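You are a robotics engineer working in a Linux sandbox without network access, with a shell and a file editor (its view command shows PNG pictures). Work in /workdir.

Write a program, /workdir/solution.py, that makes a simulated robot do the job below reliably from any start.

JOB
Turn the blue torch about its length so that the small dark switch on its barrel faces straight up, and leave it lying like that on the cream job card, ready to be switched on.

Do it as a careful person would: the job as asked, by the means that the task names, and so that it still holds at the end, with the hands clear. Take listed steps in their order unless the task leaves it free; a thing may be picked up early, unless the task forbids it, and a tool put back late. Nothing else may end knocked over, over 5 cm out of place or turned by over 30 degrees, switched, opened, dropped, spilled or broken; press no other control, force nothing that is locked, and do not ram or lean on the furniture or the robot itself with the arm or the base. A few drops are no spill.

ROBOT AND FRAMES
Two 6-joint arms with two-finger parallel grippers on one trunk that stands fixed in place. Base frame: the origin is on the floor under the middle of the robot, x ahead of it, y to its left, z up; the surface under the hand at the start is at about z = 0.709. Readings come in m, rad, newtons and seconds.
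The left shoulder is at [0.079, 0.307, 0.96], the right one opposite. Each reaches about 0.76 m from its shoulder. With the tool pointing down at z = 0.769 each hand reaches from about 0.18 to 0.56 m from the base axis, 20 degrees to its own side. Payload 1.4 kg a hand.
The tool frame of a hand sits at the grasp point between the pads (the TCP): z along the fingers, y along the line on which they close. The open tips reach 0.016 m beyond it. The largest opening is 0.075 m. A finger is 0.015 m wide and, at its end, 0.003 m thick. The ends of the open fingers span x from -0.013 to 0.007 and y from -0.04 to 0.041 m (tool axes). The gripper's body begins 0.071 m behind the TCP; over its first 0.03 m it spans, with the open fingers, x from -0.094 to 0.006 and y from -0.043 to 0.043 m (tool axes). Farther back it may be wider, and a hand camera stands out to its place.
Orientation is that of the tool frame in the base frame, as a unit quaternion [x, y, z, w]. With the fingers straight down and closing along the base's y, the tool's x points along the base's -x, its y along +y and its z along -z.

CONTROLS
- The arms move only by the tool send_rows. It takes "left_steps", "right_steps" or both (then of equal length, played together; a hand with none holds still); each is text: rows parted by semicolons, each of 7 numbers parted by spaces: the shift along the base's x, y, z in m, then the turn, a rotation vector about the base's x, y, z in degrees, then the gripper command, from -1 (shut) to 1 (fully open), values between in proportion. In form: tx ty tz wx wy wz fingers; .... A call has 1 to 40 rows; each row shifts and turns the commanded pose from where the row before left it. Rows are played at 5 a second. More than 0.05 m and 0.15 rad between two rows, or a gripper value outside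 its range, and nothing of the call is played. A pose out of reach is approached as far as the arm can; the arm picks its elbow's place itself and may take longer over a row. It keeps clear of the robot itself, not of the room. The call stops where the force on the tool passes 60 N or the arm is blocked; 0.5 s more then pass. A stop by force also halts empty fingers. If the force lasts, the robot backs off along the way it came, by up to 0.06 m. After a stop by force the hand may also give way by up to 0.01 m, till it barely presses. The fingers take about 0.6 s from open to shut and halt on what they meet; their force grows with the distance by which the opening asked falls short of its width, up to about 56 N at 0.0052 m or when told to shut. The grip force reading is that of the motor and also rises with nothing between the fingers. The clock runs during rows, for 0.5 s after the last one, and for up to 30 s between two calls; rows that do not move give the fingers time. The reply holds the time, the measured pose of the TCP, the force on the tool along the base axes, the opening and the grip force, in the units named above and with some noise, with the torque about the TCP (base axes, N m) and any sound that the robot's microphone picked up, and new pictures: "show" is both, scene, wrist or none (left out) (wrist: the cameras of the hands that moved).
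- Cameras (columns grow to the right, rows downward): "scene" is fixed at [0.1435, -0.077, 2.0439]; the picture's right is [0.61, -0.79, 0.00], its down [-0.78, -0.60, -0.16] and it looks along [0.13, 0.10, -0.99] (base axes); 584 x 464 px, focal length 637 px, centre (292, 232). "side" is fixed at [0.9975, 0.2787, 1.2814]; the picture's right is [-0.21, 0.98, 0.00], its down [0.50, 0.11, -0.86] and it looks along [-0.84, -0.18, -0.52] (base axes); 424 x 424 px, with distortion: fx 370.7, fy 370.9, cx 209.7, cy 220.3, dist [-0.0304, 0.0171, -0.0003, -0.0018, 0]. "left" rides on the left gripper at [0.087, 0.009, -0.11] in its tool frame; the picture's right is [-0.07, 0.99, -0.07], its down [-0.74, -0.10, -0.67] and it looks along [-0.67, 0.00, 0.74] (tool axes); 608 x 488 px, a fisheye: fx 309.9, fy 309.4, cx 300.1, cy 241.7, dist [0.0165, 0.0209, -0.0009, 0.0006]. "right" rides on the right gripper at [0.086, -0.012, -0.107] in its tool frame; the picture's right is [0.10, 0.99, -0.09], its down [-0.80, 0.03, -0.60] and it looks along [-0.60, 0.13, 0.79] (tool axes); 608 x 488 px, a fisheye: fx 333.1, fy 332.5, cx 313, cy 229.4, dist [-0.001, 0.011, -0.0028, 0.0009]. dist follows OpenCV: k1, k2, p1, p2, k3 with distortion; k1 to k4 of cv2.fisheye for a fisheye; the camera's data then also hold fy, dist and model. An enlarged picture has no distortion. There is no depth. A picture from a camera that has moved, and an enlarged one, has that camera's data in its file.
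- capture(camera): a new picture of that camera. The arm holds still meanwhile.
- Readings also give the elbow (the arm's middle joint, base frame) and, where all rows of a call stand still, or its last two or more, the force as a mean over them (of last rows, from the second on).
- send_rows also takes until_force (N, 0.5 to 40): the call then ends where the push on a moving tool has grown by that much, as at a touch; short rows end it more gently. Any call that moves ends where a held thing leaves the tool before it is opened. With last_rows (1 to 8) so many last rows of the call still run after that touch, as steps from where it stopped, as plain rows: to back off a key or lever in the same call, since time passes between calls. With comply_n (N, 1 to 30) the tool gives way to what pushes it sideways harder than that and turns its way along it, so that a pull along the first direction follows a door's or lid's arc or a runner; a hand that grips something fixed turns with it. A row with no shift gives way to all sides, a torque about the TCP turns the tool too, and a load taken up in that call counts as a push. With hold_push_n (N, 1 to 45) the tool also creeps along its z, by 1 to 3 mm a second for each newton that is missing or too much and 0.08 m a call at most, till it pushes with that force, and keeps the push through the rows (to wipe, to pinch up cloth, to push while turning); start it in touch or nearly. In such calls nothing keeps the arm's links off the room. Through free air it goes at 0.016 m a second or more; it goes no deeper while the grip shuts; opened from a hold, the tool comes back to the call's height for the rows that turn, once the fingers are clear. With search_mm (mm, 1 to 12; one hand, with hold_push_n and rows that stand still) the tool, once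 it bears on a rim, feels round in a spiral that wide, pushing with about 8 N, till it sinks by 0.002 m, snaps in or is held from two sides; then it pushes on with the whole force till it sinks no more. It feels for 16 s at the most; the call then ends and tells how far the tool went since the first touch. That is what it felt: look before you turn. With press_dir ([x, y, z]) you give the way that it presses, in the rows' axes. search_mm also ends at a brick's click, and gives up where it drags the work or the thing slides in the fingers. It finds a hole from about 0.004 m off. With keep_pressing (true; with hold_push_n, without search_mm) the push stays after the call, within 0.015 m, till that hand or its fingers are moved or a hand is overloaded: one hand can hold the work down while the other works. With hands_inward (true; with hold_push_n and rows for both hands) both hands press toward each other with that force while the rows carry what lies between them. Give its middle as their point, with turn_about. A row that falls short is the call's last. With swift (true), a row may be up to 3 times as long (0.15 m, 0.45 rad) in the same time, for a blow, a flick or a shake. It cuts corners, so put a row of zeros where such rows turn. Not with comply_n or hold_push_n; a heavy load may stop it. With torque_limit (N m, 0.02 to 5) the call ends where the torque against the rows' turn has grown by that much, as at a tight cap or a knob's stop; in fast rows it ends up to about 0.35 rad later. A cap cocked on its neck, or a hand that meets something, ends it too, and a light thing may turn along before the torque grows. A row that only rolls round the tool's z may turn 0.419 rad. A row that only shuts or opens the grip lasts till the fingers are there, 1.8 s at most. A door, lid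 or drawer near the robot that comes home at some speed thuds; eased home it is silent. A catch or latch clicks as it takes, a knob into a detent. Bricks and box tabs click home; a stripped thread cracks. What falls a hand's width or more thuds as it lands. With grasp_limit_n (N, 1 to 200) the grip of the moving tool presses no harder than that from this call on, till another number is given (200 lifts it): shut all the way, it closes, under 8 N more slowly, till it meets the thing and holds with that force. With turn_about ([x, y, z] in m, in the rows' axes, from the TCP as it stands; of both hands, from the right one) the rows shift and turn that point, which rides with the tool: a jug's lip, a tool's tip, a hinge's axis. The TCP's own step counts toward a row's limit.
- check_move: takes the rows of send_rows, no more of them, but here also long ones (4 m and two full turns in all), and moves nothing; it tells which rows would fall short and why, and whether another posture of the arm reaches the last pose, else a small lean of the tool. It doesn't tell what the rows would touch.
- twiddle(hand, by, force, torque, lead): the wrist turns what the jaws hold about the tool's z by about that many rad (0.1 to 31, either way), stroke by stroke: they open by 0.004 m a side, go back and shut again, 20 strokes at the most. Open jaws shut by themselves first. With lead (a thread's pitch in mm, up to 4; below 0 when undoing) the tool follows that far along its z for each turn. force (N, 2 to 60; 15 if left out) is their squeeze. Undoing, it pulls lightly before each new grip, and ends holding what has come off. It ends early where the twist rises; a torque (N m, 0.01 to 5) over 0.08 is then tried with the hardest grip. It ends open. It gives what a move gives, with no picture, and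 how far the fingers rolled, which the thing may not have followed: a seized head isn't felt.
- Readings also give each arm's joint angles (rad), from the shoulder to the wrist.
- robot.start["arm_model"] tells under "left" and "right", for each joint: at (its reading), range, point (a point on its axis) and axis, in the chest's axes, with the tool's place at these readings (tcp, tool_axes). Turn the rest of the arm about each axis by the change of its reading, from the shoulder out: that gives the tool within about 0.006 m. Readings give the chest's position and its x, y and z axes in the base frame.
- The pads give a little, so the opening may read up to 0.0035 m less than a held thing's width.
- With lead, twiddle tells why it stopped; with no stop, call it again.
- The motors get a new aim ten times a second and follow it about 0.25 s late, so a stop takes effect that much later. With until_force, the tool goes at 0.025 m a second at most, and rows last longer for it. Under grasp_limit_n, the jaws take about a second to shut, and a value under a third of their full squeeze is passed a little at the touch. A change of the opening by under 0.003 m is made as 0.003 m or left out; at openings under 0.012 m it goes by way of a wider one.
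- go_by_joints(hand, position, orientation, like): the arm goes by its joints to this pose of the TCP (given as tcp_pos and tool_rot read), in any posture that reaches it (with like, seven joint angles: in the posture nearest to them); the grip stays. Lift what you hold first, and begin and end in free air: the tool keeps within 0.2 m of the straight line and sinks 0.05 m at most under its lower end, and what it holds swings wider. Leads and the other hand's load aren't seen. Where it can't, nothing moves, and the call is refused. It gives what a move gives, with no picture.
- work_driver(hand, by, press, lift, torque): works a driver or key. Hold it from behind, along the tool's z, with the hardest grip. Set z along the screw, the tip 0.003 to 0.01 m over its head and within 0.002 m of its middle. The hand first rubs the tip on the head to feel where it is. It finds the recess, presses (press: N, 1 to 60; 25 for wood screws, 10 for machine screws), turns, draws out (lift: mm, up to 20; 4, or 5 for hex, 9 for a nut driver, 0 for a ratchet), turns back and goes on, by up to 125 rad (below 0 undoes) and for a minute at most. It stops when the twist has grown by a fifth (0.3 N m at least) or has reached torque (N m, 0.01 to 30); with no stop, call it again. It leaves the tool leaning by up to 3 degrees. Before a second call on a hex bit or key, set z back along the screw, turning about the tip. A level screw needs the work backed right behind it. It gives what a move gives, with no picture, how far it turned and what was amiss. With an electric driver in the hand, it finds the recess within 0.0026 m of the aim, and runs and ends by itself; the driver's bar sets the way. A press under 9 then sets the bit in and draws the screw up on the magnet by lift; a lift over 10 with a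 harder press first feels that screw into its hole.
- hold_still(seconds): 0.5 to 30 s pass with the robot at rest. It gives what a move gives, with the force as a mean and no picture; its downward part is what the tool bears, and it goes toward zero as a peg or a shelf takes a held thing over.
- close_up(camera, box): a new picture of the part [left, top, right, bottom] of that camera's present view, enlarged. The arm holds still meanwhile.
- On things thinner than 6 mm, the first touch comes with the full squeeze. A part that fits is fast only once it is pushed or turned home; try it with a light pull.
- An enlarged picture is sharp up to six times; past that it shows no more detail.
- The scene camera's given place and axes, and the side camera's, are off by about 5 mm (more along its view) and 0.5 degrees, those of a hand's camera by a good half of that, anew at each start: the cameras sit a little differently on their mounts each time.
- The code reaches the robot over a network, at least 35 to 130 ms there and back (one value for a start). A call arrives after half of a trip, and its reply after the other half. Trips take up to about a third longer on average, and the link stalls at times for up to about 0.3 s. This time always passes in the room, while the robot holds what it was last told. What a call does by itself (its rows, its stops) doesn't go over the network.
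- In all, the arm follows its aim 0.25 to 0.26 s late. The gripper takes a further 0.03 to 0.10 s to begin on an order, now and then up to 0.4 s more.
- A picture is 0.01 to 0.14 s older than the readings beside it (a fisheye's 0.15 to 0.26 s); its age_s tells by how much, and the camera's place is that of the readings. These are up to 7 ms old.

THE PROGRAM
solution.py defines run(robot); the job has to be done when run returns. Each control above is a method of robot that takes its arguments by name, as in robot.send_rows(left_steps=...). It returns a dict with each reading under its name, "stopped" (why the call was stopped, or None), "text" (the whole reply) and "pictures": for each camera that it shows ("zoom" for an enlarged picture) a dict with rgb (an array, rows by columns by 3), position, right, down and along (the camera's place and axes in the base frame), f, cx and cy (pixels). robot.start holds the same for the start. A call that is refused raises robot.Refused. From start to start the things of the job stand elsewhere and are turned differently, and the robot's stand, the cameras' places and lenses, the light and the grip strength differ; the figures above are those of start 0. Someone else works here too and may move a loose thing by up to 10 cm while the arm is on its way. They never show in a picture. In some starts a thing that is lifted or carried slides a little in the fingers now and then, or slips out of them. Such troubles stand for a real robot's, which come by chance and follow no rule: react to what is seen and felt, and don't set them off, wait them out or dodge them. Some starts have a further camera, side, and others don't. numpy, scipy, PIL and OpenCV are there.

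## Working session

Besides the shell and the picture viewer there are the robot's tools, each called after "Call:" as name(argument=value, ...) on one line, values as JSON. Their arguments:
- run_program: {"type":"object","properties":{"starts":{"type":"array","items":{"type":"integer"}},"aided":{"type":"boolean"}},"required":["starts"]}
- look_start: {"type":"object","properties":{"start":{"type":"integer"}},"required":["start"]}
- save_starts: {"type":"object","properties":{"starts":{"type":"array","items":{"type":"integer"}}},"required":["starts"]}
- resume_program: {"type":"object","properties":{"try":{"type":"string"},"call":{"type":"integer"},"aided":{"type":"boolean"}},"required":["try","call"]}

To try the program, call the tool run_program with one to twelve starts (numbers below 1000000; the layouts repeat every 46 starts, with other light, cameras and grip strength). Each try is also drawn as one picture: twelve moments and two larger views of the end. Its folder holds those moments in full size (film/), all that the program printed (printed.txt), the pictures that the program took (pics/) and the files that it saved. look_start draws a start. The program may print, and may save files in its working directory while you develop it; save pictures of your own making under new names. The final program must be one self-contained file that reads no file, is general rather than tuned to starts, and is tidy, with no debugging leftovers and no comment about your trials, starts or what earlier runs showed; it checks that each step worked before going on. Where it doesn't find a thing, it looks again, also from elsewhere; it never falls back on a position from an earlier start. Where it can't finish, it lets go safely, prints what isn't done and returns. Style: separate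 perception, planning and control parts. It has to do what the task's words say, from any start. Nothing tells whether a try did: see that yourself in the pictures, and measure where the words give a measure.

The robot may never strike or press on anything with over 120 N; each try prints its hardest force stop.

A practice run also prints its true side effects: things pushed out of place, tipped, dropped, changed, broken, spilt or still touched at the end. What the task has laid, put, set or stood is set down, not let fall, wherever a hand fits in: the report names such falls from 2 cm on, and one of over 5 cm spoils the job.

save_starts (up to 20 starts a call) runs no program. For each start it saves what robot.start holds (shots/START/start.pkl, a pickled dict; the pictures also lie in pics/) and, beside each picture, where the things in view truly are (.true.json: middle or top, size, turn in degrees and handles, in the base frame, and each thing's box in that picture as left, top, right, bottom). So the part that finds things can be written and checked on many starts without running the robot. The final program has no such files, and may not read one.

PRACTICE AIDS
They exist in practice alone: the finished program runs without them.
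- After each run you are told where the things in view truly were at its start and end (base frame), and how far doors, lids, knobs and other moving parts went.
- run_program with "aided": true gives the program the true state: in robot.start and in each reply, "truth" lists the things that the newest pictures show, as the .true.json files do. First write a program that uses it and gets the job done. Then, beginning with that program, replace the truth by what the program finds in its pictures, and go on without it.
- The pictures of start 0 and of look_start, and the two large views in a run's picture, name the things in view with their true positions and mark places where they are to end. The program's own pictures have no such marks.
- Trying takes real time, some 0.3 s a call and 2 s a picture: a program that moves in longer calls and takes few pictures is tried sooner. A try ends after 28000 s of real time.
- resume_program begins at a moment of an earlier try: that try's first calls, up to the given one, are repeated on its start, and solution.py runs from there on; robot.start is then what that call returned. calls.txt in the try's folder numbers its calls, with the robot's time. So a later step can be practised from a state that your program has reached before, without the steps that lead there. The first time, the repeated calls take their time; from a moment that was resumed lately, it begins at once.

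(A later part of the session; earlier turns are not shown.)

```bash
cd /workdir; ls; ls src dev; wc -l src/*.py; cat dev/build.sh; cat dev/hooks.py
```

```text
dev
pics
runs
shots
solution.py
src
start0
dev:
a.txt
b.txt
build.sh
c.png
cam.py
crops.py
d.png
data.py
exp_base.py
exp_servo.py
fitq.py
hooks.py
kin.py
list.py
mont.py
p.sh
pnp.pkl
pnp.py
prof.py
scene0.png
scene1.png
scene2.png
sol.py
src_v1
src_v2
src_v3
stats.py
t_asym.py
t_det.py
t_det2.py
t_far.py
t_id.py
t_id2.py
t_id3.py
t_id4.py
t_k.py
t_lag.py
t_moves.py
t_plan.py
t_slide.py
t_sw.py
t_teal.py
t_views.py
t_zoom.py
tf.py
viz.py
x_bal.py
x_chock.py
x_id.py
x_id2.py
x_id3.py
x_two.py

src:
p0_geometry.py
p1_perception.py
p2_planning.py
p3_control.py
p4_job.py
  127 src/p0_geometry.py
  580 src/p1_perception.py
  286 src/p2_planning.py
  153 src/p3_control.py
  335 src/p4_job.py
 1481 total
#!/bin/bash
# build.sh [hooks]
cd /workdir && cat src/p[0-9]_*.py > dev/sol.py
if [ -n "$1" ]; then cat dev/sol.py dev/$1.py > solution.py; fi


# ---- practice logging (not part of the program)
import pickle as _pk, traceback as _tb, time as _time, sys as _sys
np.set_printoptions(precision=4, suppress=True, linewidth=200)
_run = run
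_S = dict(truth={}, clock=0, views=[], moves=[], job=None, reply=None)
_OPT = dict()
def _mm(v): return str(np.round(np.asarray(v) * 1e3, 1))
def _dg(v): return str(np.round(np.asarray(v) / DEG, 1))
def _note(r):
    for t in r.get('truth', []): _S['truth'][t['name']] = t
    _S['clock'] = r.get('clock', _S['clock'])
class _Robot:
    def __init__(s, robot):
        s.r = robot; s.start = dict(robot.start); s.Refused = robot.Refused; _note(s.start)
        if _OPT.get('noside'): s.start['pictures'] = {k: v for k, v in s.start['pictures'].items() if k != 'side'}
    def __getattr__(s, n):
        def f(**kw):
            r = getattr(s.r, n)(**kw); _note(r)
            if n == 'send_rows': _S['reply'] = r
            ex = [l for l in r['text'].split('\n') if not l.startswith(('left_', 'right_', 'chest', 'clock')) and 'joints allow' not in l]
            if n != 'capture' and (r['stopped'] or ex) and ex != ['every row is in reach']: print('   !', n, r['stopped'], str(ex)[:220])
            return r
        return f
def _wrap(cls, name, after):
    old = getattr(cls, name)
    def new(s, *a, **k):
        out = old(s, *a, **k); after(s, out, *a, **k); return out
    setattr(cls, name, new)
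def _terr(t):
    T = _S['truth'].get('torch'); s = f"{np.round(t.centre, 3)} yaw {t.yaw / DEG:.1f} pitch {t.pitch / DEG:.1f} roll {t.roll / DEG:.1f}"
    if T: s += f" | err {_mm(t.centre - T['centre'])} {wrap(t.yaw - (T['yaw'] + 180) * DEG) / DEG:.1f} tilt {T['tilt']}"
    return s
def _v(s, out, camera, picture, joints=None):
    s.n = len(_S['views']); j = _S['job']
    _S['views'].append(dict(camera=camera, picture=picture, joints=joints, truth=dict(_S['truth']), view=s, by=_sys._getframe(3).f_code.co_name,
                            torch=j.torch and vars(j.torch), card=j.card and vars(j.card), bench=j.survey.bench, width=j.hands[camera].width if camera in SIDES else 0))
_wrap(View, '__init__', _v)
_wrap(Job, '__init__', lambda s, o, r: _S.update(job=s))
_wrap(Job, 'note_torch', lambda s, o, t, v: print(f"[{_S['clock']:.0f}] v{v[-1].n if v else ''} {v[-1].camera if v else ''} torch", _terr(s.torch), '' if s.switch_seen else 'unseen', f'sc {DEBUG[-1][1]:.2f}' if DEBUG else ''))
def _c(s, o, v):
    T = _S['truth'].get('job card'); print(f"      v{v.n} {v.camera} card {o}", np.round(s.card.centre, 3), _dg(s.card.yaw), f"| err {_mm(s.card.centre - T['centre'])}" if T else '')
_wrap(Job, 'spot_card', _c)
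def _a(s, o):
    T = _S['truth']; V = s.survey.values
    print('survey bench %.4f L %.4f' % (s.survey.bench, s.survey.length), s.card.size, *([f"| err card {_mm(s.card.centre - T['job card']['centre'])} size {_mm(s.card.size - T['job card']['size'][:2])} L {s.survey.length / T['torch']['size'][0]:.3f}"] if 'job card' in T else []))
    for h in s.calibrated: print('  ', h, _dg(V[h]), _mm(V['mount', h][:3]), _dg(V['mount', h][3:]))
_wrap(Job, 'adopt_survey', _a)
_wrap(Job, 'choose_grasp', lambda s, g: print(f"grasp {s.hand.side} pitch {np.arcsin(g.pose[0, 2]) / DEG:.0f} lean {g.lean / DEG:.0f} flip {g.pose[0, 0] > 0} at {g.part.station:.2f} cost {g.cost:.1f} open {s.hand.planner.lies_open(s.torch, s.card)}"))
_wrap(Job, 'watch_load', lambda s, h, h0: print('      hold', _mm(h[:3, 3] - h0[:3, 3]), 'aside %.1f' % ((np.linalg.inv(h) @ [h[0, 3], 0, 0, 1])[1] * 1e3), 'turn', _dg(Rotation.from_matrix(h[:3, :3] @ h0[:3, :3].T).as_rotvec())))
def _f(s): return f"F {_S['reply'][s.side + '_ft_force']} w {s.width:.4f}"
_wrap(Hand, 'settle', lambda s, o, p, *a, **k: print('      settle', _mm(s.pose[:3, 3] - p[:3, 3]), _f(s)))
_wrap(Hand, 'creep', lambda s, o, p, *a, **k: print('      creep', _mm(s.pose[:3, 3] - p[:3, 3]), _f(s), _S['truth'].get('torch', {}).get('foot_top_z', '')))
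_wrap(Hand, 'shut', lambda s, o: print('      shut %.3f L' % (s.width / _S['job'].torch.length), _f(s)))
_send = Hand._send
def _logsend(s, aims, **k):
    m = dict(side=s.side, q0=s.joints, aim0=s.arm.solve(s.aim), aims=s.arm.solve(np.array(aims)), opening=s.opening, by=[_sys._getframe(i).f_code.co_name for i in (1, 2, 3)])
    try: _send(s, aims, **k)
    finally: _S['moves'].append(dict(m, q1=s.joints, width=s.width, F=_S['reply'][s.side + '_ft_force'], clock=_S['clock'], pose=s.pose, torch=_S['truth'].get('torch')))
Hand._send = _logsend
def run(robot):
    t0 = _time.process_time()
    try: _run(_Robot(robot))
    except BaseException: _tb.print_exc(file=_sys.stdout)
    for v in _S['views']: v['pose'] = v.pop('view').pose
    j = _S['job']
    _pk.dump(dict(start=robot.start, views=_S['views'], moves=_S['moves'], values={k: v for k, v in j.survey.values.items() if not isinstance(k, View)}), open('log.pkl', 'wb'))
    print('clock', _S['clock'], 'cpu %.0f' % (_time.process_time() - t0), 'views', len(_S['views']), 'moves', len(_S['moves']))
    print(' ' * 2500)
MOST_ROUNDS = min(MOST_ROUNDS, _OPT.get('rounds', 6))
```

```bash
cd /workdir; cat src/p0_*.py
```

```text
"""Lay the blue torch on the cream job card with its switch on top."""

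from collections import Counter
from contextlib import suppress
from dataclasses import dataclass, replace

import cv2
import numpy as np
from scipy import ndimage
from scipy.optimize import least_squares
from scipy.spatial.transform import Rotation

# ======================================================================
# Geometry. Poses are 4 x 4 matrices; most functions take stacks of them.
# ======================================================================

DEG = np.pi / 180
X, Y, Z = np.eye(3)
SIDES = {"left": 1, "right": -1}
REAL_JOINTS = [0, 1, 3, 4, 5, 6]
FINGERS_DOWN = np.diag([-1.0, 1.0, -1.0, 1.0])
TIP_REACH = 0.016
FULL_OPENING = 0.075


def wrap(angle):
    return (angle + np.pi) % (2 * np.pi) - np.pi


def norm(vectors):
    return np.linalg.norm(vectors, axis=-1)


def unit(vectors):
    return vectors / (norm(vectors)[..., None] + 1e-12)


def angle_about(axis, start, end):
    """Signed angle from start to end, seen along axis."""
    along = (start * end).sum(-1) - (start @ axis) * (end @ axis)
    return np.arctan2(np.cross(start, end) @ axis, along)


def shift(x=0.0, y=0.0, z=0.0):
    offset = np.stack(np.broadcast_arrays(x, y, z), -1)
    pose = np.tile(np.eye(4), offset.shape[:-1] + (1, 1))
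    pose[..., :3, 3] = offset
    return pose


def turn(axis, angle, point=(0.0, 0.0, 0.0)):
    x, y, z = axis
    twist = np.array([[0, -z, y, 0], [z, 0, -x, 0], [-y, x, 0, 0], [0, 0, 0, 0.0]])
    twist[:3, 3] = -twist[:3, :3] @ point
    angle = np.asarray(angle)[..., None, None]
    return np.eye(4) + np.sin(angle) * twist + (1 - np.cos(angle)) * (twist @ twist)


def make_pose(position, rotation):
    pose = np.eye(4)
    pose[:3, :3], pose[:3, 3] = rotation.as_matrix(), position
    return pose


def apply(pose, points):
    return points @ np.swapaxes(pose[..., :3, :3], -1, -2) + pose[..., None, :3, 3]


class Arm:
    """Kinematics of one arm: a swivel, three parallel hinges and a two-axis wrist."""

    def __init__(self, start, side):
        model = start["arm_model"][side]
        chest = np.array(start["chest position"])
        self.side = side
        self.zero = np.array(model["at"])[REAL_JOINTS]
        self.limits = np.array(model["range"])[REAL_JOINTS]
        self.axes = unit(np.array(model["axis"])[REAL_JOINTS])
        self.points = np.array(model["point"])[REAL_JOINTS] + chest
        self.tool = make_pose(model["tcp"] + chest, Rotation.from_matrix(np.transpose(model["tool_axes"])))
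        self.wrist = self.points[4] + self.axes[4] * ((self.points[5] - self.points[4]) @ self.axes[4])

    def pose(self, joints):
        pose = self.tool
        for i in reversed(range(6)):
            pose = turn(self.axes[i], joints[..., i] - self.zero[i], self.points[i]) @ pose
        return pose

    def jacobian(self, joints, point=(0.0, 0.0, 0.0)):
        """How a point, given in the tool frame, moves with each joint."""
        return apply(self.pose(joints + 1e-4 * np.eye(6)) - self.pose(joints), np.array([point]))[:, 0].T / 1e-4

    def _in_plane(self, vectors):
        """Vectors as complex numbers that the hinges turn by a phase."""
        return vectors @ Z + 1j * (vectors @ np.cross(self.axes[1], Z))

    def _bend_at_zero(self):
        upper, fore = self._in_plane(np.diff(self.points[1:4], axis=0))
        return np.angle(fore / upper)

    def solve(self, pose):
        """Elbow-up joint angles for a tool pose; slack() tells whether they are usable."""
        axes, points = self.axes, self.points
        motion = pose @ np.linalg.inv(self.tool)
        wrist = apply(motion, self.wrist[None])[..., 0, :]
        swivel = angle_about(axes[0], self.wrist - points[0], wrist - points[0])
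        motion = turn(axes[0], -swivel, points[0]) @ motion
        wrist = apply(motion, self.wrist[None])[..., 0, :]
        last_axis = motion[..., :3, :3] @ axes[5]
        pitch = np.angle(self._in_plane(last_axis) / self._in_plane(axes[5]))
        upper, fore = self._in_plane(np.diff(points[1:4], axis=0))
        span = self._in_plane(wrist - points[1]) - self._in_plane(self.wrist - points[3]) * np.exp(1j * pitch)
        cosine = (abs(span) ** 2 - abs(upper) ** 2 - abs(fore) ** 2) / (2 * abs(upper * fore))
        elbow = np.arccos(np.clip(cosine, -1, 1)) - self._bend_at_zero()
        shoulder = np.angle(span / (upper + fore * np.exp(1j * elbow)))
        motion = turn(axes[1], -pitch) @ motion
        sway = angle_about(axes[4], axes[5], motion[..., :3, :3] @ axes[5])
        motion = turn(axes[4], -sway) @ motion
        spin = angle_about(axes[5], axes[4], motion[..., :3, :3] @ axes[4])
        return self.zero + np.stack([swivel, shoulder, elbow, pitch - shoulder - elbow, sway, spin], -1)

    def slack(self, joints):
        """Angle left before a joint meets its end or the elbow is all but straight."""
        to_ends = np.minimum(joints - self.limits[:, 0], self.limits[:, 1] - joints).min(-1)
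        return np.minimum(to_ends, joints[..., 2] - self.zero[2] + self._bend_at_zero() - 0.2)
```

```bash
cd /workdir; sed -n 1,330p src/p1_*.py
```

```text
# ======================================================================
# Perception
# ======================================================================

# Outline of the torch, in torch lengths: (distance from the lens, radius).
PROFILE = np.array([
    (0, 0), (0, 0.118), (0.012, 0.132), (0.225, 0.132), (0.26, 0.127), (0.365, 0.09),
    (0.85, 0.09), (0.87, 0.085), (0.895, 0.092), (0.98, 0.092), (0.997, 0.065), (1, 0)])
BARREL_RADIUS = 0.092
RESTING_HEIGHT = 0.119
RESTING_PITCH = 3 * DEG
USUAL_LENGTH = 0.165
USUAL_CARD = (0.148, 0.105)
SWITCH_SPAN = (0.41, 0.52)
ROLLS = np.arange(-180, 180, 2) * DEG
SEARCH_RADIUS = 1.0
RIM_HEIGHT = 0.036


@dataclass
class Torch:
    """Its x runs from lens to tail; roll is the switch's angle from straight up about x."""
    centre: np.ndarray
    yaw: float
    pitch: float
    length: float
    roll: float = 0.0

    @classmethod
    def at(cls, pose, length):
        yaw, pitch, roll = Rotation.from_matrix(pose[:3, :3]).as_euler("ZYX")
        return cls(pose[:3, 3], yaw, pitch, length, roll)

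    def level_pose(self):
        return shift(*self.centre) @ turn(Z, self.yaw) @ turn(Y, self.pitch)

    def pose(self):
        return self.level_pose() @ turn(X, self.roll)

    def axis_points(self, stations):
        return apply(self.level_pose(), np.outer(np.subtract(stations, 0.5) * self.length, X))

    def landmarks(self):
        return self.axis_points([0, 1])

    def is_near(self, other, distance):
        return norm(self.landmarks() - other.landmarks()).max() < distance and abs(wrap(self.roll - other.roll)) < 0.25


@dataclass
class Card:
    """Its x runs along the long side; it lies on the bench, so it also gives the bench's height."""
    centre: np.ndarray
    yaw: float
    size: np.ndarray

    @classmethod
    def between(cls, corners):
        """From four corners in the order of landmarks()."""
        along = (corners[0] + corners[3] - corners[1] - corners[2]) / 2
        across = (corners[0] + corners[1] - corners[2] - corners[3]) / 2
        return cls(corners.mean(0), np.arctan2(along[1], along[0]), norm(np.array([along, across])))

    def pose(self):
        return shift(*self.centre) @ turn(Z, self.yaw)

    def landmarks(self):
        signs = np.array([(1, 1, 0), (-1, 1, 0), (-1, -1, 0), (1, -1, 0)])
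        return apply(self.pose(), signs * np.append(self.size, 0) / 2)

    def inward(self, edge):
        """The direction onto the card across one of its edges, numbered 0 to 3."""
        return turn(Z, self.yaw + edge * np.pi / 2)[..., :3, 0]

    def margin(self, points):
        """How far points lie inside the card's edge, seen from above."""
        local = (points - self.centre) @ self.pose()[:3, :2]
        return (self.size / 2 - abs(local)).min(-1)


class View:
    """One picture with its lens model and its colours measured against the grey of the room."""

    def __init__(self, camera, picture, joints=None):
        self.camera, self.joints = camera, joints
        axes = np.column_stack([picture["right"], picture["down"], picture["along"]])
        self.read_pose = self.pose = make_pose(picture["position"], Rotation.from_matrix(axes))
        self.focal = np.array([picture["f"], picture.get("fy", picture["f"])])
        self.middle = np.array([picture["cx"], picture["cy"]]) - 0.5
        self.fisheye = picture.get("model") == "fisheye"
        self.distortion = np.array(picture.get("dist", np.zeros(5)), float)

        image = cv2.GaussianBlur(picture["rgb"].astype(np.float32), (0, 0), 0.7)
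        self.extent = np.array(image.shape[1::-1])
        samples = image[::3, ::3].reshape(-1, 3) + 1
        grey = np.median(samples, 0)
        for spread in (0.3, 0.15):
            ratio = samples / grey
            plain = (np.ptp(ratio, axis=1) <= spread * ratio.max(1)) & (abs(ratio.mean(1) - 1.3) < 0.6)
            grey = np.median(samples[plain], 0) if plain.any() else grey
        red, green, blue = np.moveaxis(image / grey, -1, 0)
        self.light = (red + green) / 2
        self.blue = blue - red
        self.tint = self.blue / (blue + red + 0.3)
        self.pink = (red - green) / (red + green + 0.3)
        self.teal = (green - red) / np.maximum(self.blue, 0.01)

    def _distort(self, flat):
        x, y = np.moveaxis(flat, -1, 0)
        square = x * x + y * y
        if self.fisheye:
            return flat * np.polyval([*self.distortion[::-1], 1], square)[..., None]
        k1, k2, p1, p2, k3 = self.distortion
        gain = np.polyval([k3, k2, k1, 1], np.minimum(square, 1)) + 2 * (p1 * y + p2 * x)
        return flat * gain[..., None] + square[..., None] * [p2, p1]

    def rays(self, pixels):
        """Unit rays through pixels, in the camera's axes."""
        flat = seen = (pixels - self.middle) / self.focal
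        for _ in range(12):
            flat = flat + 0.7 * (seen - self._distort(flat))
        angle = (norm(flat) if self.fisheye else np.arctan(norm(flat)))[..., None]
        return np.concatenate([unit(flat) * np.sin(angle), np.cos(angle)], -1)

    def bearings(self, points):
        return unit((points - self.pose[:3, 3]) @ self.pose[:3, :3])

    def project(self, points):
        rays = self.bearings(points)
        angle = np.minimum(np.arctan2(norm(rays[..., :2]), rays[..., 2]), 1.5)[..., None]
        flat = unit(rays[..., :2]) * (angle if self.fisheye else np.tan(angle))
        return self._distort(flat) * self.focal + self.middle

    def on_plane(self, pixels, height):
        rays = self.rays(pixels) @ self.pose[:3, :3].T
        return self.pose[:3, 3] + rays * (height - self.pose[2, 3]) / np.minimum(rays[..., 2:], -0.05)

    def pixel_size(self, point):
        return norm(point - self.pose[:3, 3]) / self.focal[0]

    def frames(self, pixels, border=4):
        return ((pixels >= border) & (pixels < self.extent - border)).all(-1)


def sample(image, pixels):
    return ndimage.map_coordinates(image, [pixels[..., 1], pixels[..., 0]], order=1, mode="nearest")


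def blobs(mask, least):
    """The connected parts of a mask that have at least so many pixels."""
    labels, _ = ndimage.label(mask)
    return [labels == label for label in np.flatnonzero(np.bincount(labels.ravel()) >= least) if label]


def outline(view, mask, strength):
    """Sub-pixel points, with tangents, where strength falls off at the rim of a mask."""
    points, tangents = [np.zeros((0, 2))], [np.zeros((0, 2))]
    steps = np.arange(-3, 3.1, 0.5)
    for contour in cv2.findContours(mask.astype(np.uint8), cv2.RETR_EXTERNAL, cv2.CHAIN_APPROX_NONE)[0]:
        rim = contour[:, 0].astype(float)
        if len(rim) < 30:
            continue
        tangent = unit(ndimage.gaussian_filter1d(rim, 2.5, axis=0, order=1, mode="wrap"))
        outward = tangent[:, ::-1] * [-1, 1]
        fall = -np.diff(sample(strength, rim[:, None] + steps[:, None] * outward[:, None]))
        weight = np.maximum(fall, 0) ** 2 + 1e-12
        edge = rim + outward * (weight @ (steps[1:] - 0.25) / weight.sum(1))[:, None]
        points.append(edge[view.frames(rim)])
        tangents.append(tangent[view.frames(rim)])
    return np.concatenate(points), np.concatenate(tangents)


def profile_distances(step=0.004):
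    """Table of the signed distance to PROFILE, for stations from -1 to 2 and radii up to 1."""
    grid = np.stack(np.meshgrid(np.arange(-1, 2, step), np.arange(0, 1, step), indexing="ij"), -1)
    distance = np.full(grid.shape[:2], np.inf)
    for start, stretch in zip(PROFILE, np.diff(PROFILE, axis=0)):
        share = np.clip((grid - start) @ stretch / (stretch @ stretch), 0, 1)
        distance = np.minimum(distance, norm(grid - start - share[..., None] * stretch))
    inside = grid[..., 1] < np.interp(grid[..., 0], *PROFILE[1:].T, left=0)
    table = np.where(inside, -distance, distance)
    return lambda station, radius: sample(table, np.stack([radius, station + 1], -1) / step)


DISTANCE_TO_PROFILE = profile_distances()


def silhouette_gaps(view, rays, torch):
    """By how many pixels each ray passes outside the torch (below zero: inside)."""
    camera = np.linalg.inv(torch.level_pose()) @ view.pose
    origin, rays = camera[:3, 3] / torch.length + X / 2, rays @ camera[:3, :3].T
    crossing = -(rays[:, 1:] @ origin[1:]) / ((rays[:, 1:] ** 2).sum(1) + 1e-9)
    nearest = np.outer(np.clip(origin[0] + crossing * rays[:, 0], 0, 1), X)
    depth, span = ((nearest - origin) * rays).sum(1), 0.35
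    for count in (25, 9, 9):
        depths = depth[:, None] + np.linspace(-span, span, count)
        points = origin + depths[..., None] * rays[:, None]
        gaps = DISTANCE_TO_PROFILE(points[..., 0], norm(points[..., 1:]))
        depth, span = depths[np.arange(len(rays)), gaps.argmin(1)], span * 2 / (count - 1)
    return gaps.min(1) / np.maximum(depth, 0.2) * view.focal[0]


def fit_torch(view, rays, guess):
    """Fit the torch's silhouette to outline rays; gives the torch and a score of at most 1.

    Rays inside the silhouette may come from what hides the torch, so they count far less than rays outside.
    """
    def build(values):
        return replace(guess, centre=guess.centre + values[:3], yaw=guess.yaw + values[3],
                       pitch=guess.pitch + values[4])

    def residuals(values, scale):
        gaps = silhouette_gaps(view, rays, build(values)) / scale
        return np.append(gaps / (1 + gaps ** 2) ** np.where(gaps > 0, 0.25, 0.5), values[4] / (2 * DEG))

    pixels = guess.length / view.pixel_size(guess.centre)
    tolerance = 0.7 + 0.004 * pixels
    values = np.zeros(5)
    for scale in (0.15 * pixels, 0.03 * pixels, 0.7 * tolerance):
        values = least_squares(residuals, values, args=(scale,), x_scale=[0.01] * 3 + [0.1] * 2,
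                               ftol=1e-3, max_nfev=20).x
    torch = build(values)
    gaps = silhouette_gaps(view, rays, torch)
    return torch, np.mean(abs(gaps) < tolerance) - 2 * np.mean(gaps > 2 * tolerance)


def blue_blobs(view):
    """Patches of the torch's blue, which is lighter and less green than the blue of crates and bins."""
    for blob in blobs(ndimage.binary_opening((view.tint > 0.14) & (view.teal < 0.6) & (view.blue > 0.2)), 150):
        strength = np.percentile(view.blue[blob], 75)
        if strength > 0.5:
            bright = ndimage.binary_opening(blob & (view.blue > 0.3 * strength))
            yield from blobs(ndimage.binary_fill_holes(ndimage.binary_closing(bright, iterations=2)), 150)


def outline_rays(view, blob):
    edge, _ = outline(view, blob, view.blue)
    return view.rays(edge[::len(edge) // 120 + 1])


def covered_share(view, blob, torch):
    """How much of the torch's length falls on the blob."""
    pixels = view.project(torch.axis_points(np.linspace(0.08, 0.97, 20)))
    return np.mean(view.frames(pixels, 0) & (sample(blob.astype(np.float32), pixels) > 0.5))


def find_torch(view, bench, length, least_score=0.6):
    """The blue shape in a view that has the outline and about the size of the lying torch."""
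    best, best_score = None, least_score
    height = bench + 0.03
    for blob in blue_blobs(view):
        area = view.on_plane(np.argwhere(blob)[::5, ::-1], height)
        middle = area.mean(0)
        along, across = np.linalg.svd(area - middle, full_matrices=False)[2][:2]
        reach = (area - middle) @ along
        rays = outline_rays(view, blob)
        slender = 0.6 < np.ptp(reach) / length < 1.7 and np.ptp(area @ across) < 0.7 * length
        if not slender or len(rays) < 40 or np.median(view.teal[blob]) > 0.42 or norm(middle[:2]) > SEARCH_RADIUS:
            continue
        middle = middle + along * (reach.max() + reach.min()) / 2
        for tail in (along, -along):
            torch, score = fit_torch(view, rays, Torch(middle, np.arctan2(tail[1], tail[0]), RESTING_PITCH, length))
            nearness = (view.pose[2, 3] - torch.centre[2]) / (view.pose[2, 3] - height)
            if score > best_score and 0.65 < nearness < 1.5 and covered_share(view, blob, torch) >= 0.85:
                best, best_score = torch, score
    return best


def track_torch(view, expected, least_score=0.5):
    """The torch where it is about as expected, also if fingers or the picture's edge hide part of it."""
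    parts = [blob for blob in blue_blobs(view) if covered_share(view, blob, expected) > 0]
    if not parts:
        return None
    blob = np.any(parts, axis=0)
    edge, tangents = (part[::len(part) // 250 + 1] for part in outline(view, blob, view.blue))
    rays, beyond = view.rays(edge), view.rays(edge + tangents[:, ::-1] * [-1, 1])
    near = silhouette_gaps(view, rays, expected) * view.pixel_size(expected.centre) < 0.025
    if near.sum() < 40:
        return None
    torch, _ = fit_torch(view, rays[near], expected)
    gaps = silhouette_gaps(view, rays, torch)
    round_lens = (gaps < 0) & (silhouette_gaps(view, beyond, torch) < gaps)
    if (near & ~round_lens).sum() < 40:
        return None
    torch, score = fit_torch(view, rays[near & ~round_lens], torch)
    DEBUG.append((torch, score))
    return torch if score > least_score and covered_share(view, blob, torch) >= 0.6 else None


def switch_evidence(view, torch):
    """For each of ROLLS: above zero where the barrel is dark at the switch's station, below where it is blue."""
    pose = torch.level_pose()
    radial = turn(X, ROLLS)[:, :3, 2]

    def blueness(stations):
        rings = (np.subtract(stations, 0.5)[:, None, None] * X + 0.096 * radial) * torch.length
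        pixels = view.project(apply(pose, rings))
        return sample(view.blue, pixels) * view.frames(pixels, 0)

    beside = blueness([SWITCH_SPAN[0] - 0.04, SWITCH_SPAN[1] + 0.07]).min(0)
    dark = 1 - blueness(np.linspace(*SWITCH_SPAN, 9)[2:-2]).mean(0) / np.maximum(beside, 0.1)
    facing = radial @ pose[:3, :3].T @ unit(view.pose[:3, 3] - torch.centre)
    weight = np.clip((facing - 0.3) / 0.2, 0, 1) * (beside > 0.4) * 0.001 / view.pixel_size(torch.centre)
    return weight * (np.clip(dark, 0, 1) - 0.5)


def switch_roll(evidence):
    """The angle of the dark patch in summed evidence, or None if no switch shows."""
    smooth = ndimage.gaussian_filter1d(evidence, 3, mode="wrap")
    if smooth.max() < 0.08:
        return None
    near = abs(wrap(ROLLS - ROLLS[smooth.argmax()])) < 40 * DEG
    dark = np.clip(evidence / smooth.max(), 0, 0.4)
    return np.angle((dark * near) @ np.exp(1j * ROLLS))


def card_sides(view, blob, bench):
    """Four lines around a pale blob on the bench, as (normal, offset, whether a real edge was seen)."""
    pixels, tangents = outline(view, blob, view.light)
    if len(pixels) < 60:
        return None
    points = view.on_plane(pixels, bench)
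    grain = view.pixel_size(points.mean(0))
    normals = unit(np.cross(view.on_plane(pixels + tangents, bench) - points, Z))[:, :2]
    points = points[:, :2]
    hull = cv2.convexHull(points.astype(np.float32))
    outer = np.array([cv2.pointPolygonTest(hull, tuple(point), True) for point in points]) < 2 * grain
    heading = np.angle(((normals[outer] @ [1, 1j]) ** 4).sum()) / 4
    sides = []
    for angle in heading + np.arange(4) * np.pi / 2:
```

```bash
cd /workdir; sed -n 330,600p src/p1_*.py
```

```text
    for angle in heading + np.arange(4) * np.pi / 2:
        outward = np.array([np.cos(angle), np.sin(angle)])
        side = (outward, (points @ outward).max(), False)
        edge = points[outer & (normals @ outward > np.cos(20 * DEG))]
        if len(edge) >= 12:
            dx, dy, *through = cv2.fitLine((edge / grain).astype(np.float32), cv2.DIST_WELSCH, 0.7, 0.01, 1e-4)[:, 0]
            normal = np.array([dy, -dx]) * np.sign(outward @ [dy, -dx])
            offset = normal @ through * grain
            on_line = edge[abs(edge @ normal - offset) < grain]
            if len(on_line) >= 12 and np.ptp(on_line @ [dx, dy]) > 0.03 and normal @ outward > np.cos(12 * DEG):
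                side = (normal, offset, True)
        sides.append(side)
    return sides


def pale_blobs(view):
    """Bright patches at several thresholds; parts that only the torch divides count as one."""
    blue = ndimage.binary_dilation(view.tint > 0.08, iterations=3)
    for level in (1.45, 1.8, 2.3):
        pale = ndimage.binary_opening((view.light > level) & (abs(view.tint + 0.09) < 0.15))
        pale = ndimage.binary_fill_holes(pale)
        yield from blobs(pale, 500)
        for blob in blobs(pale | blue, 500):
            if len(blobs(blob & pale, 60)) > 1:
                yield blob & pale


def find_card(view, bench, size, tolerance):
    """Corners of the printed cream rectangle of about that size, and whether all its edges were seen."""
    best, best_score = (None, False), -np.inf
    for blob in pale_blobs(view):
        sides = card_sides(view, blob, bench)
        if sides is None:
            continue
        normals, offsets, seen = map(np.array, zip(*sides))
        corners = np.array([[*np.linalg.solve(normals[[i - 1, i]], offsets[[i - 1, i]]), bench] for i in range(4)])
        if np.diff(Card.between(corners).size) > 0:
            corners = np.roll(corners, 1, axis=0)
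        card = Card.between(corners)
        scale = card.size / size
        whole = seen.all() and abs(scale - 1).max() < tolerance and np.ptp(scale) < tolerance / 2
        if seen.sum() < 2 or scale.max() > 1 + tolerance or scale.prod() < 0.5:
            continue
        grid = np.mgrid[-0.44:0.45:0.02, -0.42:0.43:0.03, 0:1].reshape(3, -1).T * np.append(card.size, 0)
        pixels = view.project(apply(card.pose(), grid))
        inside = sample(blob.astype(np.float32), pixels) > 0.99
        if inside.mean() < 0.4:
            continue
        pixels = pixels[inside]
        paper = cv2.morphologyEx(view.light, cv2.MORPH_CLOSE, np.ones((9, 9)))
        ink = np.mean(sample(view.light, pixels) < 0.88 * sample(paper, pixels))
        cream = -np.percentile(sample(view.tint, pixels), 25)
        score = 2 * whole + inside.mean() - np.ptp(scale) - abs(scale - 1).max()
        if ink > 0.03 and cream > 0.03 and np.median(sample(view.pink, pixels)) < 0.055 and score > best_score:
            best, best_score = (corners, whole), score
    return best


def track_card(view, expected):
    """The card where it lies within a centimetre of the expected place, from whichever of its edges show."""
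    corners = expected.landmarks()
    sides = np.roll(corners, -1, axis=0) - corners
    points = np.concatenate(corners + np.linspace(0.08, 0.92, 40)[:, None, None] * sides)
    outward = np.tile(unit(np.cross(sides, Z)), (40, 1))
    steps = np.arange(-0.015, 0.015, 0.0004)
    pixels = view.project(points[:, None] + steps[:, None] * outward[:, None])
    brightest_beyond = np.maximum.accumulate(sample(view.light, pixels)[:, ::-1], axis=1)[:, ::-1]
    fall = brightest_beyond[:, :-4] - brightest_beyond[:, 4:]
    clear = (view.frames(pixels) & (sample(view.tint, pixels) < 0.14)).all(1)
    clear &= fall.max(1) > 0.3 * brightest_beyond[:, 0]
    gaps = steps[2:-2][fall.argmax(1)][clear]
    rays = points - view.pose[:3, 3]
    levers = np.column_stack([outward[:, :2], -(outward * rays).sum(1) / rays[:, 2],
                              np.cross(points - expected.centre, outward)[:, 2]])[clear]
    move = np.zeros(4)
    for scale in (0.01, 0.003, 0.0007):
        move = least_squares(lambda move: np.append(levers @ move - gaps, move * [0.2, 0.2, 0.7, 0.01]), move,
                             loss="cauchy", f_scale=scale, x_scale=[1, 1, 1, 20], gtol=1e-12).x
    if (abs(levers @ move - gaps) < 0.001).sum() < 30:
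        return None
    return replace(expected, centre=expected.centre + [*move[:2], 0], yaw=expected.yaw + move[3])


class Survey:
    """Bundle adjustment of joint offsets, camera mounts, bench height and the things' sizes and places.

    Each thing has a list of places: a sighting that contradicts the earlier ones opens a new place.
    """

    JOINT_SPREAD = np.array([1.5, 1.5, 2, 3, 3, 3.5]) * DEG
    PLAY_SPREAD = np.full(6, 0.15 * DEG)
    HAND_MOUNT_SPREAD = np.array([0.003] * 3 + [0.3 * DEG] * 3)
    FIXED_MOUNT_SPREAD = np.array([0.005, 0.005, 0.01] + [0.5 * DEG] * 3)
    PIXEL_NOISE = {"card": 0.4, "torch": 1.5}

    def __init__(self, arms, bench):
        self.arms = arms
        self.priors = {"bench": ([bench], [0.06]), "card size": (USUAL_CARD, (0.01, 0.007)),
                       "length": ([USUAL_LENGTH], [0.015])}
        self.priors.update({side: (np.zeros(6), self.JOINT_SPREAD) for side in arms})
        self.values = {name: np.array(mean) for name, (mean, _) in self.priors.items()}
        self.sightings = []
        self.places = {}
        self.misfit = 0.0

    @property
    def bench(self):
        return self.values["bench"][0]

    @property
    def length(self):
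        return self.values["length"][0]

    @property
    def card_size(self):
        return self.values["card size"]

    def joint_offsets(self, side):
        return self.values[side]

    def camera_pose(self, view, values=None):
        values = values or self.values
        mount = values.get(("mount", view.camera), np.zeros(6))
        pose = view.read_pose @ make_pose(mount[:3], Rotation.from_rotvec(mount[3:]))
        if view.joints is None:
            return pose
        joints = view.joints + values[view.camera] + values.get(view, 0)
        true, read = self.arms[view.camera].pose(np.array([joints, view.joints]))
        return true @ np.linalg.solve(read, pose)

    def thing(self, kind):
        return self._thing_at(self.places[kind], self.values) if kind in self.places else None

    def views_of(self, kind):
        """The views that show a thing at its latest place."""
        return [view for view, seen in self.sightings if self.places.get(kind) in seen]

    def add(self, view):
        """Use whatever the view shows in full; tells whether it showed anything that fits."""
        found = {}
        corners, whole = find_card(view, self.bench, self.card_size, 0.3)
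        if whole:
            found["card"] = corners
        torch = find_torch(view, self.bench, self.length, 0.75)
        if torch:
            found["torch"] = torch.landmarks()
        known = set(found) & set(self.places)
        for moved in (set(), {"torch"}, {"card"}, {"card", "torch"}):
            if found and moved <= known and self._try_adding(view, found, known - moved):
                return True
        return False

    def _try_adding(self, view, found, unmoved):
        priors, places, seen = dict(self.priors), dict(self.places), {}
        on_hand = view.joints is not None
        priors["mount", view.camera] = (np.zeros(6), self.HAND_MOUNT_SPREAD if on_hand else self.FIXED_MOUNT_SPREAD)
        if on_hand:
            priors[view] = (np.zeros(6), self.PLAY_SPREAD)
        for kind, points in found.items():
            yaw = angle_about(Z, X, points[0] - points[1] if kind == "card" else points[1] - points[0])
            if kind not in unmoved:
                places[kind] = (kind, len(self.sightings))
                count = 3 if kind == "card" else 5
                priors[places[kind]] = ([*points.mean(0)[:2], yaw, 0.03, RESTING_PITCH][:count],
                                        [0.3, 0.3, 1, 0.015, 1 * DEG][:count])
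            elif kind == "card" and np.cos(yaw - self.thing(kind).yaw) < 0:
                points = np.roll(points, 2, axis=0)
            seen[places[kind]] = view.bearings(points)
        sightings = self.sightings + [(view, seen)]
        values, misfit = self._solve(priors, sightings)
        print("  add", view.camera, list(found), unmoved, round(misfit - self.misfit, 1))
        if misfit > self.misfit + 60:
            return False
        self.priors, self.places, self.sightings, self.values, self.misfit = priors, places, sightings, values, misfit
        for earlier, _ in sightings:
            earlier.pose = self.camera_pose(earlier)
        return True

    @staticmethod
    def _thing_at(place, values):
        x, y, yaw, *rest = values[place]
        bench = values["bench"][0]
        if place[0] == "card":
            return Card(np.array([x, y, bench]), yaw, values["card size"])
        return Torch(np.array([x, y, bench + rest[0]]), yaw, rest[1], values["length"][0])

    def _solve(self, priors, sightings):
        means, spreads = (np.concatenate(part) for part in zip(*priors.values()))
        cuts = np.cumsum([len(mean) for mean, _ in priors.values()])

        def unpack(scaled):
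            return dict(zip(priors, np.split(means + scaled * spreads, cuts)))

        def residuals(scaled):
            values, errors = unpack(scaled), [scaled]
            places = {place for _, seen in sightings for place in seen}
            landmarks = {place: self._thing_at(place, values).landmarks() for place in places}
            for view, seen in sightings:
                camera = self.camera_pose(view, values)
                for place, bearings in seen.items():
                    expected = unit((landmarks[place] - camera[:3, 3]) @ camera[:3, :3])
                    errors.append((expected - bearings).ravel() * view.focal[0] / self.PIXEL_NOISE[place[0]])
            return np.concatenate(errors)

        start = np.concatenate([self.values.get(name, mean) for name, (mean, _) in priors.items()])
        result = least_squares(residuals, (start - means) / spreads, method="lm", ftol=1e-3)
        return unpack(result.x), 2 * result.cost


class Obstacles:
    """Distance to what may stand on the bench, from an overhead view.

    Dark areas count as trays. Coloured things, and whatever lies out of the picture ahead of the parked hands,
    count as being as tall as the picture allows.
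    """

    CELL = RIM_HEIGHT / 4
    TALLEST = 0.245
    PARKED_REACH = 0.39

    def __init__(self, view, card, torch):
        light = ndimage.median_filter(view.light, 5)
        dark = ndimage.binary_opening(light < 0.62 * np.median(light), iterations=2).astype(np.uint8)
        coloured = np.zeros_like(dark)
        for blob in blobs(ndimage.binary_opening((view.tint > 0.085) | (view.tint < -0.21), iterations=2), 200):
            blob = ndimage.binary_dilation(ndimage.binary_fill_holes(blob), iterations=3)
            if covered_share(view, blob, torch) < 0.2:
                cv2.fillConvexPoly(coloured, cv2.convexHull(cv2.findNonZero(blob.astype(np.uint8))), 1)
            else:
                dark[blob] = 0
        self.corner = np.array([0.1, -0.55, card.centre[2]])
        offsets = np.moveaxis(np.mgrid[:100, :122, :36], 0, -1) * self.CELL
        points = self.corner + offsets
        pixels = view.project(points)
        ahead = (points[..., 0] > self.PARKED_REACH) & (card.margin(points) < -0.04)
        heights = np.where(view.frames(pixels, 0), sample(self.TALLEST * coloured + RIM_HEIGHT * dark, pixels),
                           self.TALLEST * ahead)
        filled = offsets[..., 2] < np.minimum(heights, self.TALLEST) + self.CELL / 2
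        self.field = ndimage.distance_transform_edt(np.cumprod(filled, axis=2) == 0) * self.CELL

    def distance(self, points):
        cells = np.moveaxis((points - self.corner) / self.CELL, -1, 0)
        return ndimage.map_coordinates(self.field, cells, order=1, mode="nearest")

    def free_radius(self, points):
        """Level distance from points on the bench to the nearest tray or taller thing, up to a few centimetres."""
        above = points * [1, 1, 0] + (self.corner[2] + 2 * RIM_HEIGHT) * Z
        return np.sqrt(np.maximum(self.distance(above) ** 2 - RIM_HEIGHT ** 2, 0))


DEBUG = []
```

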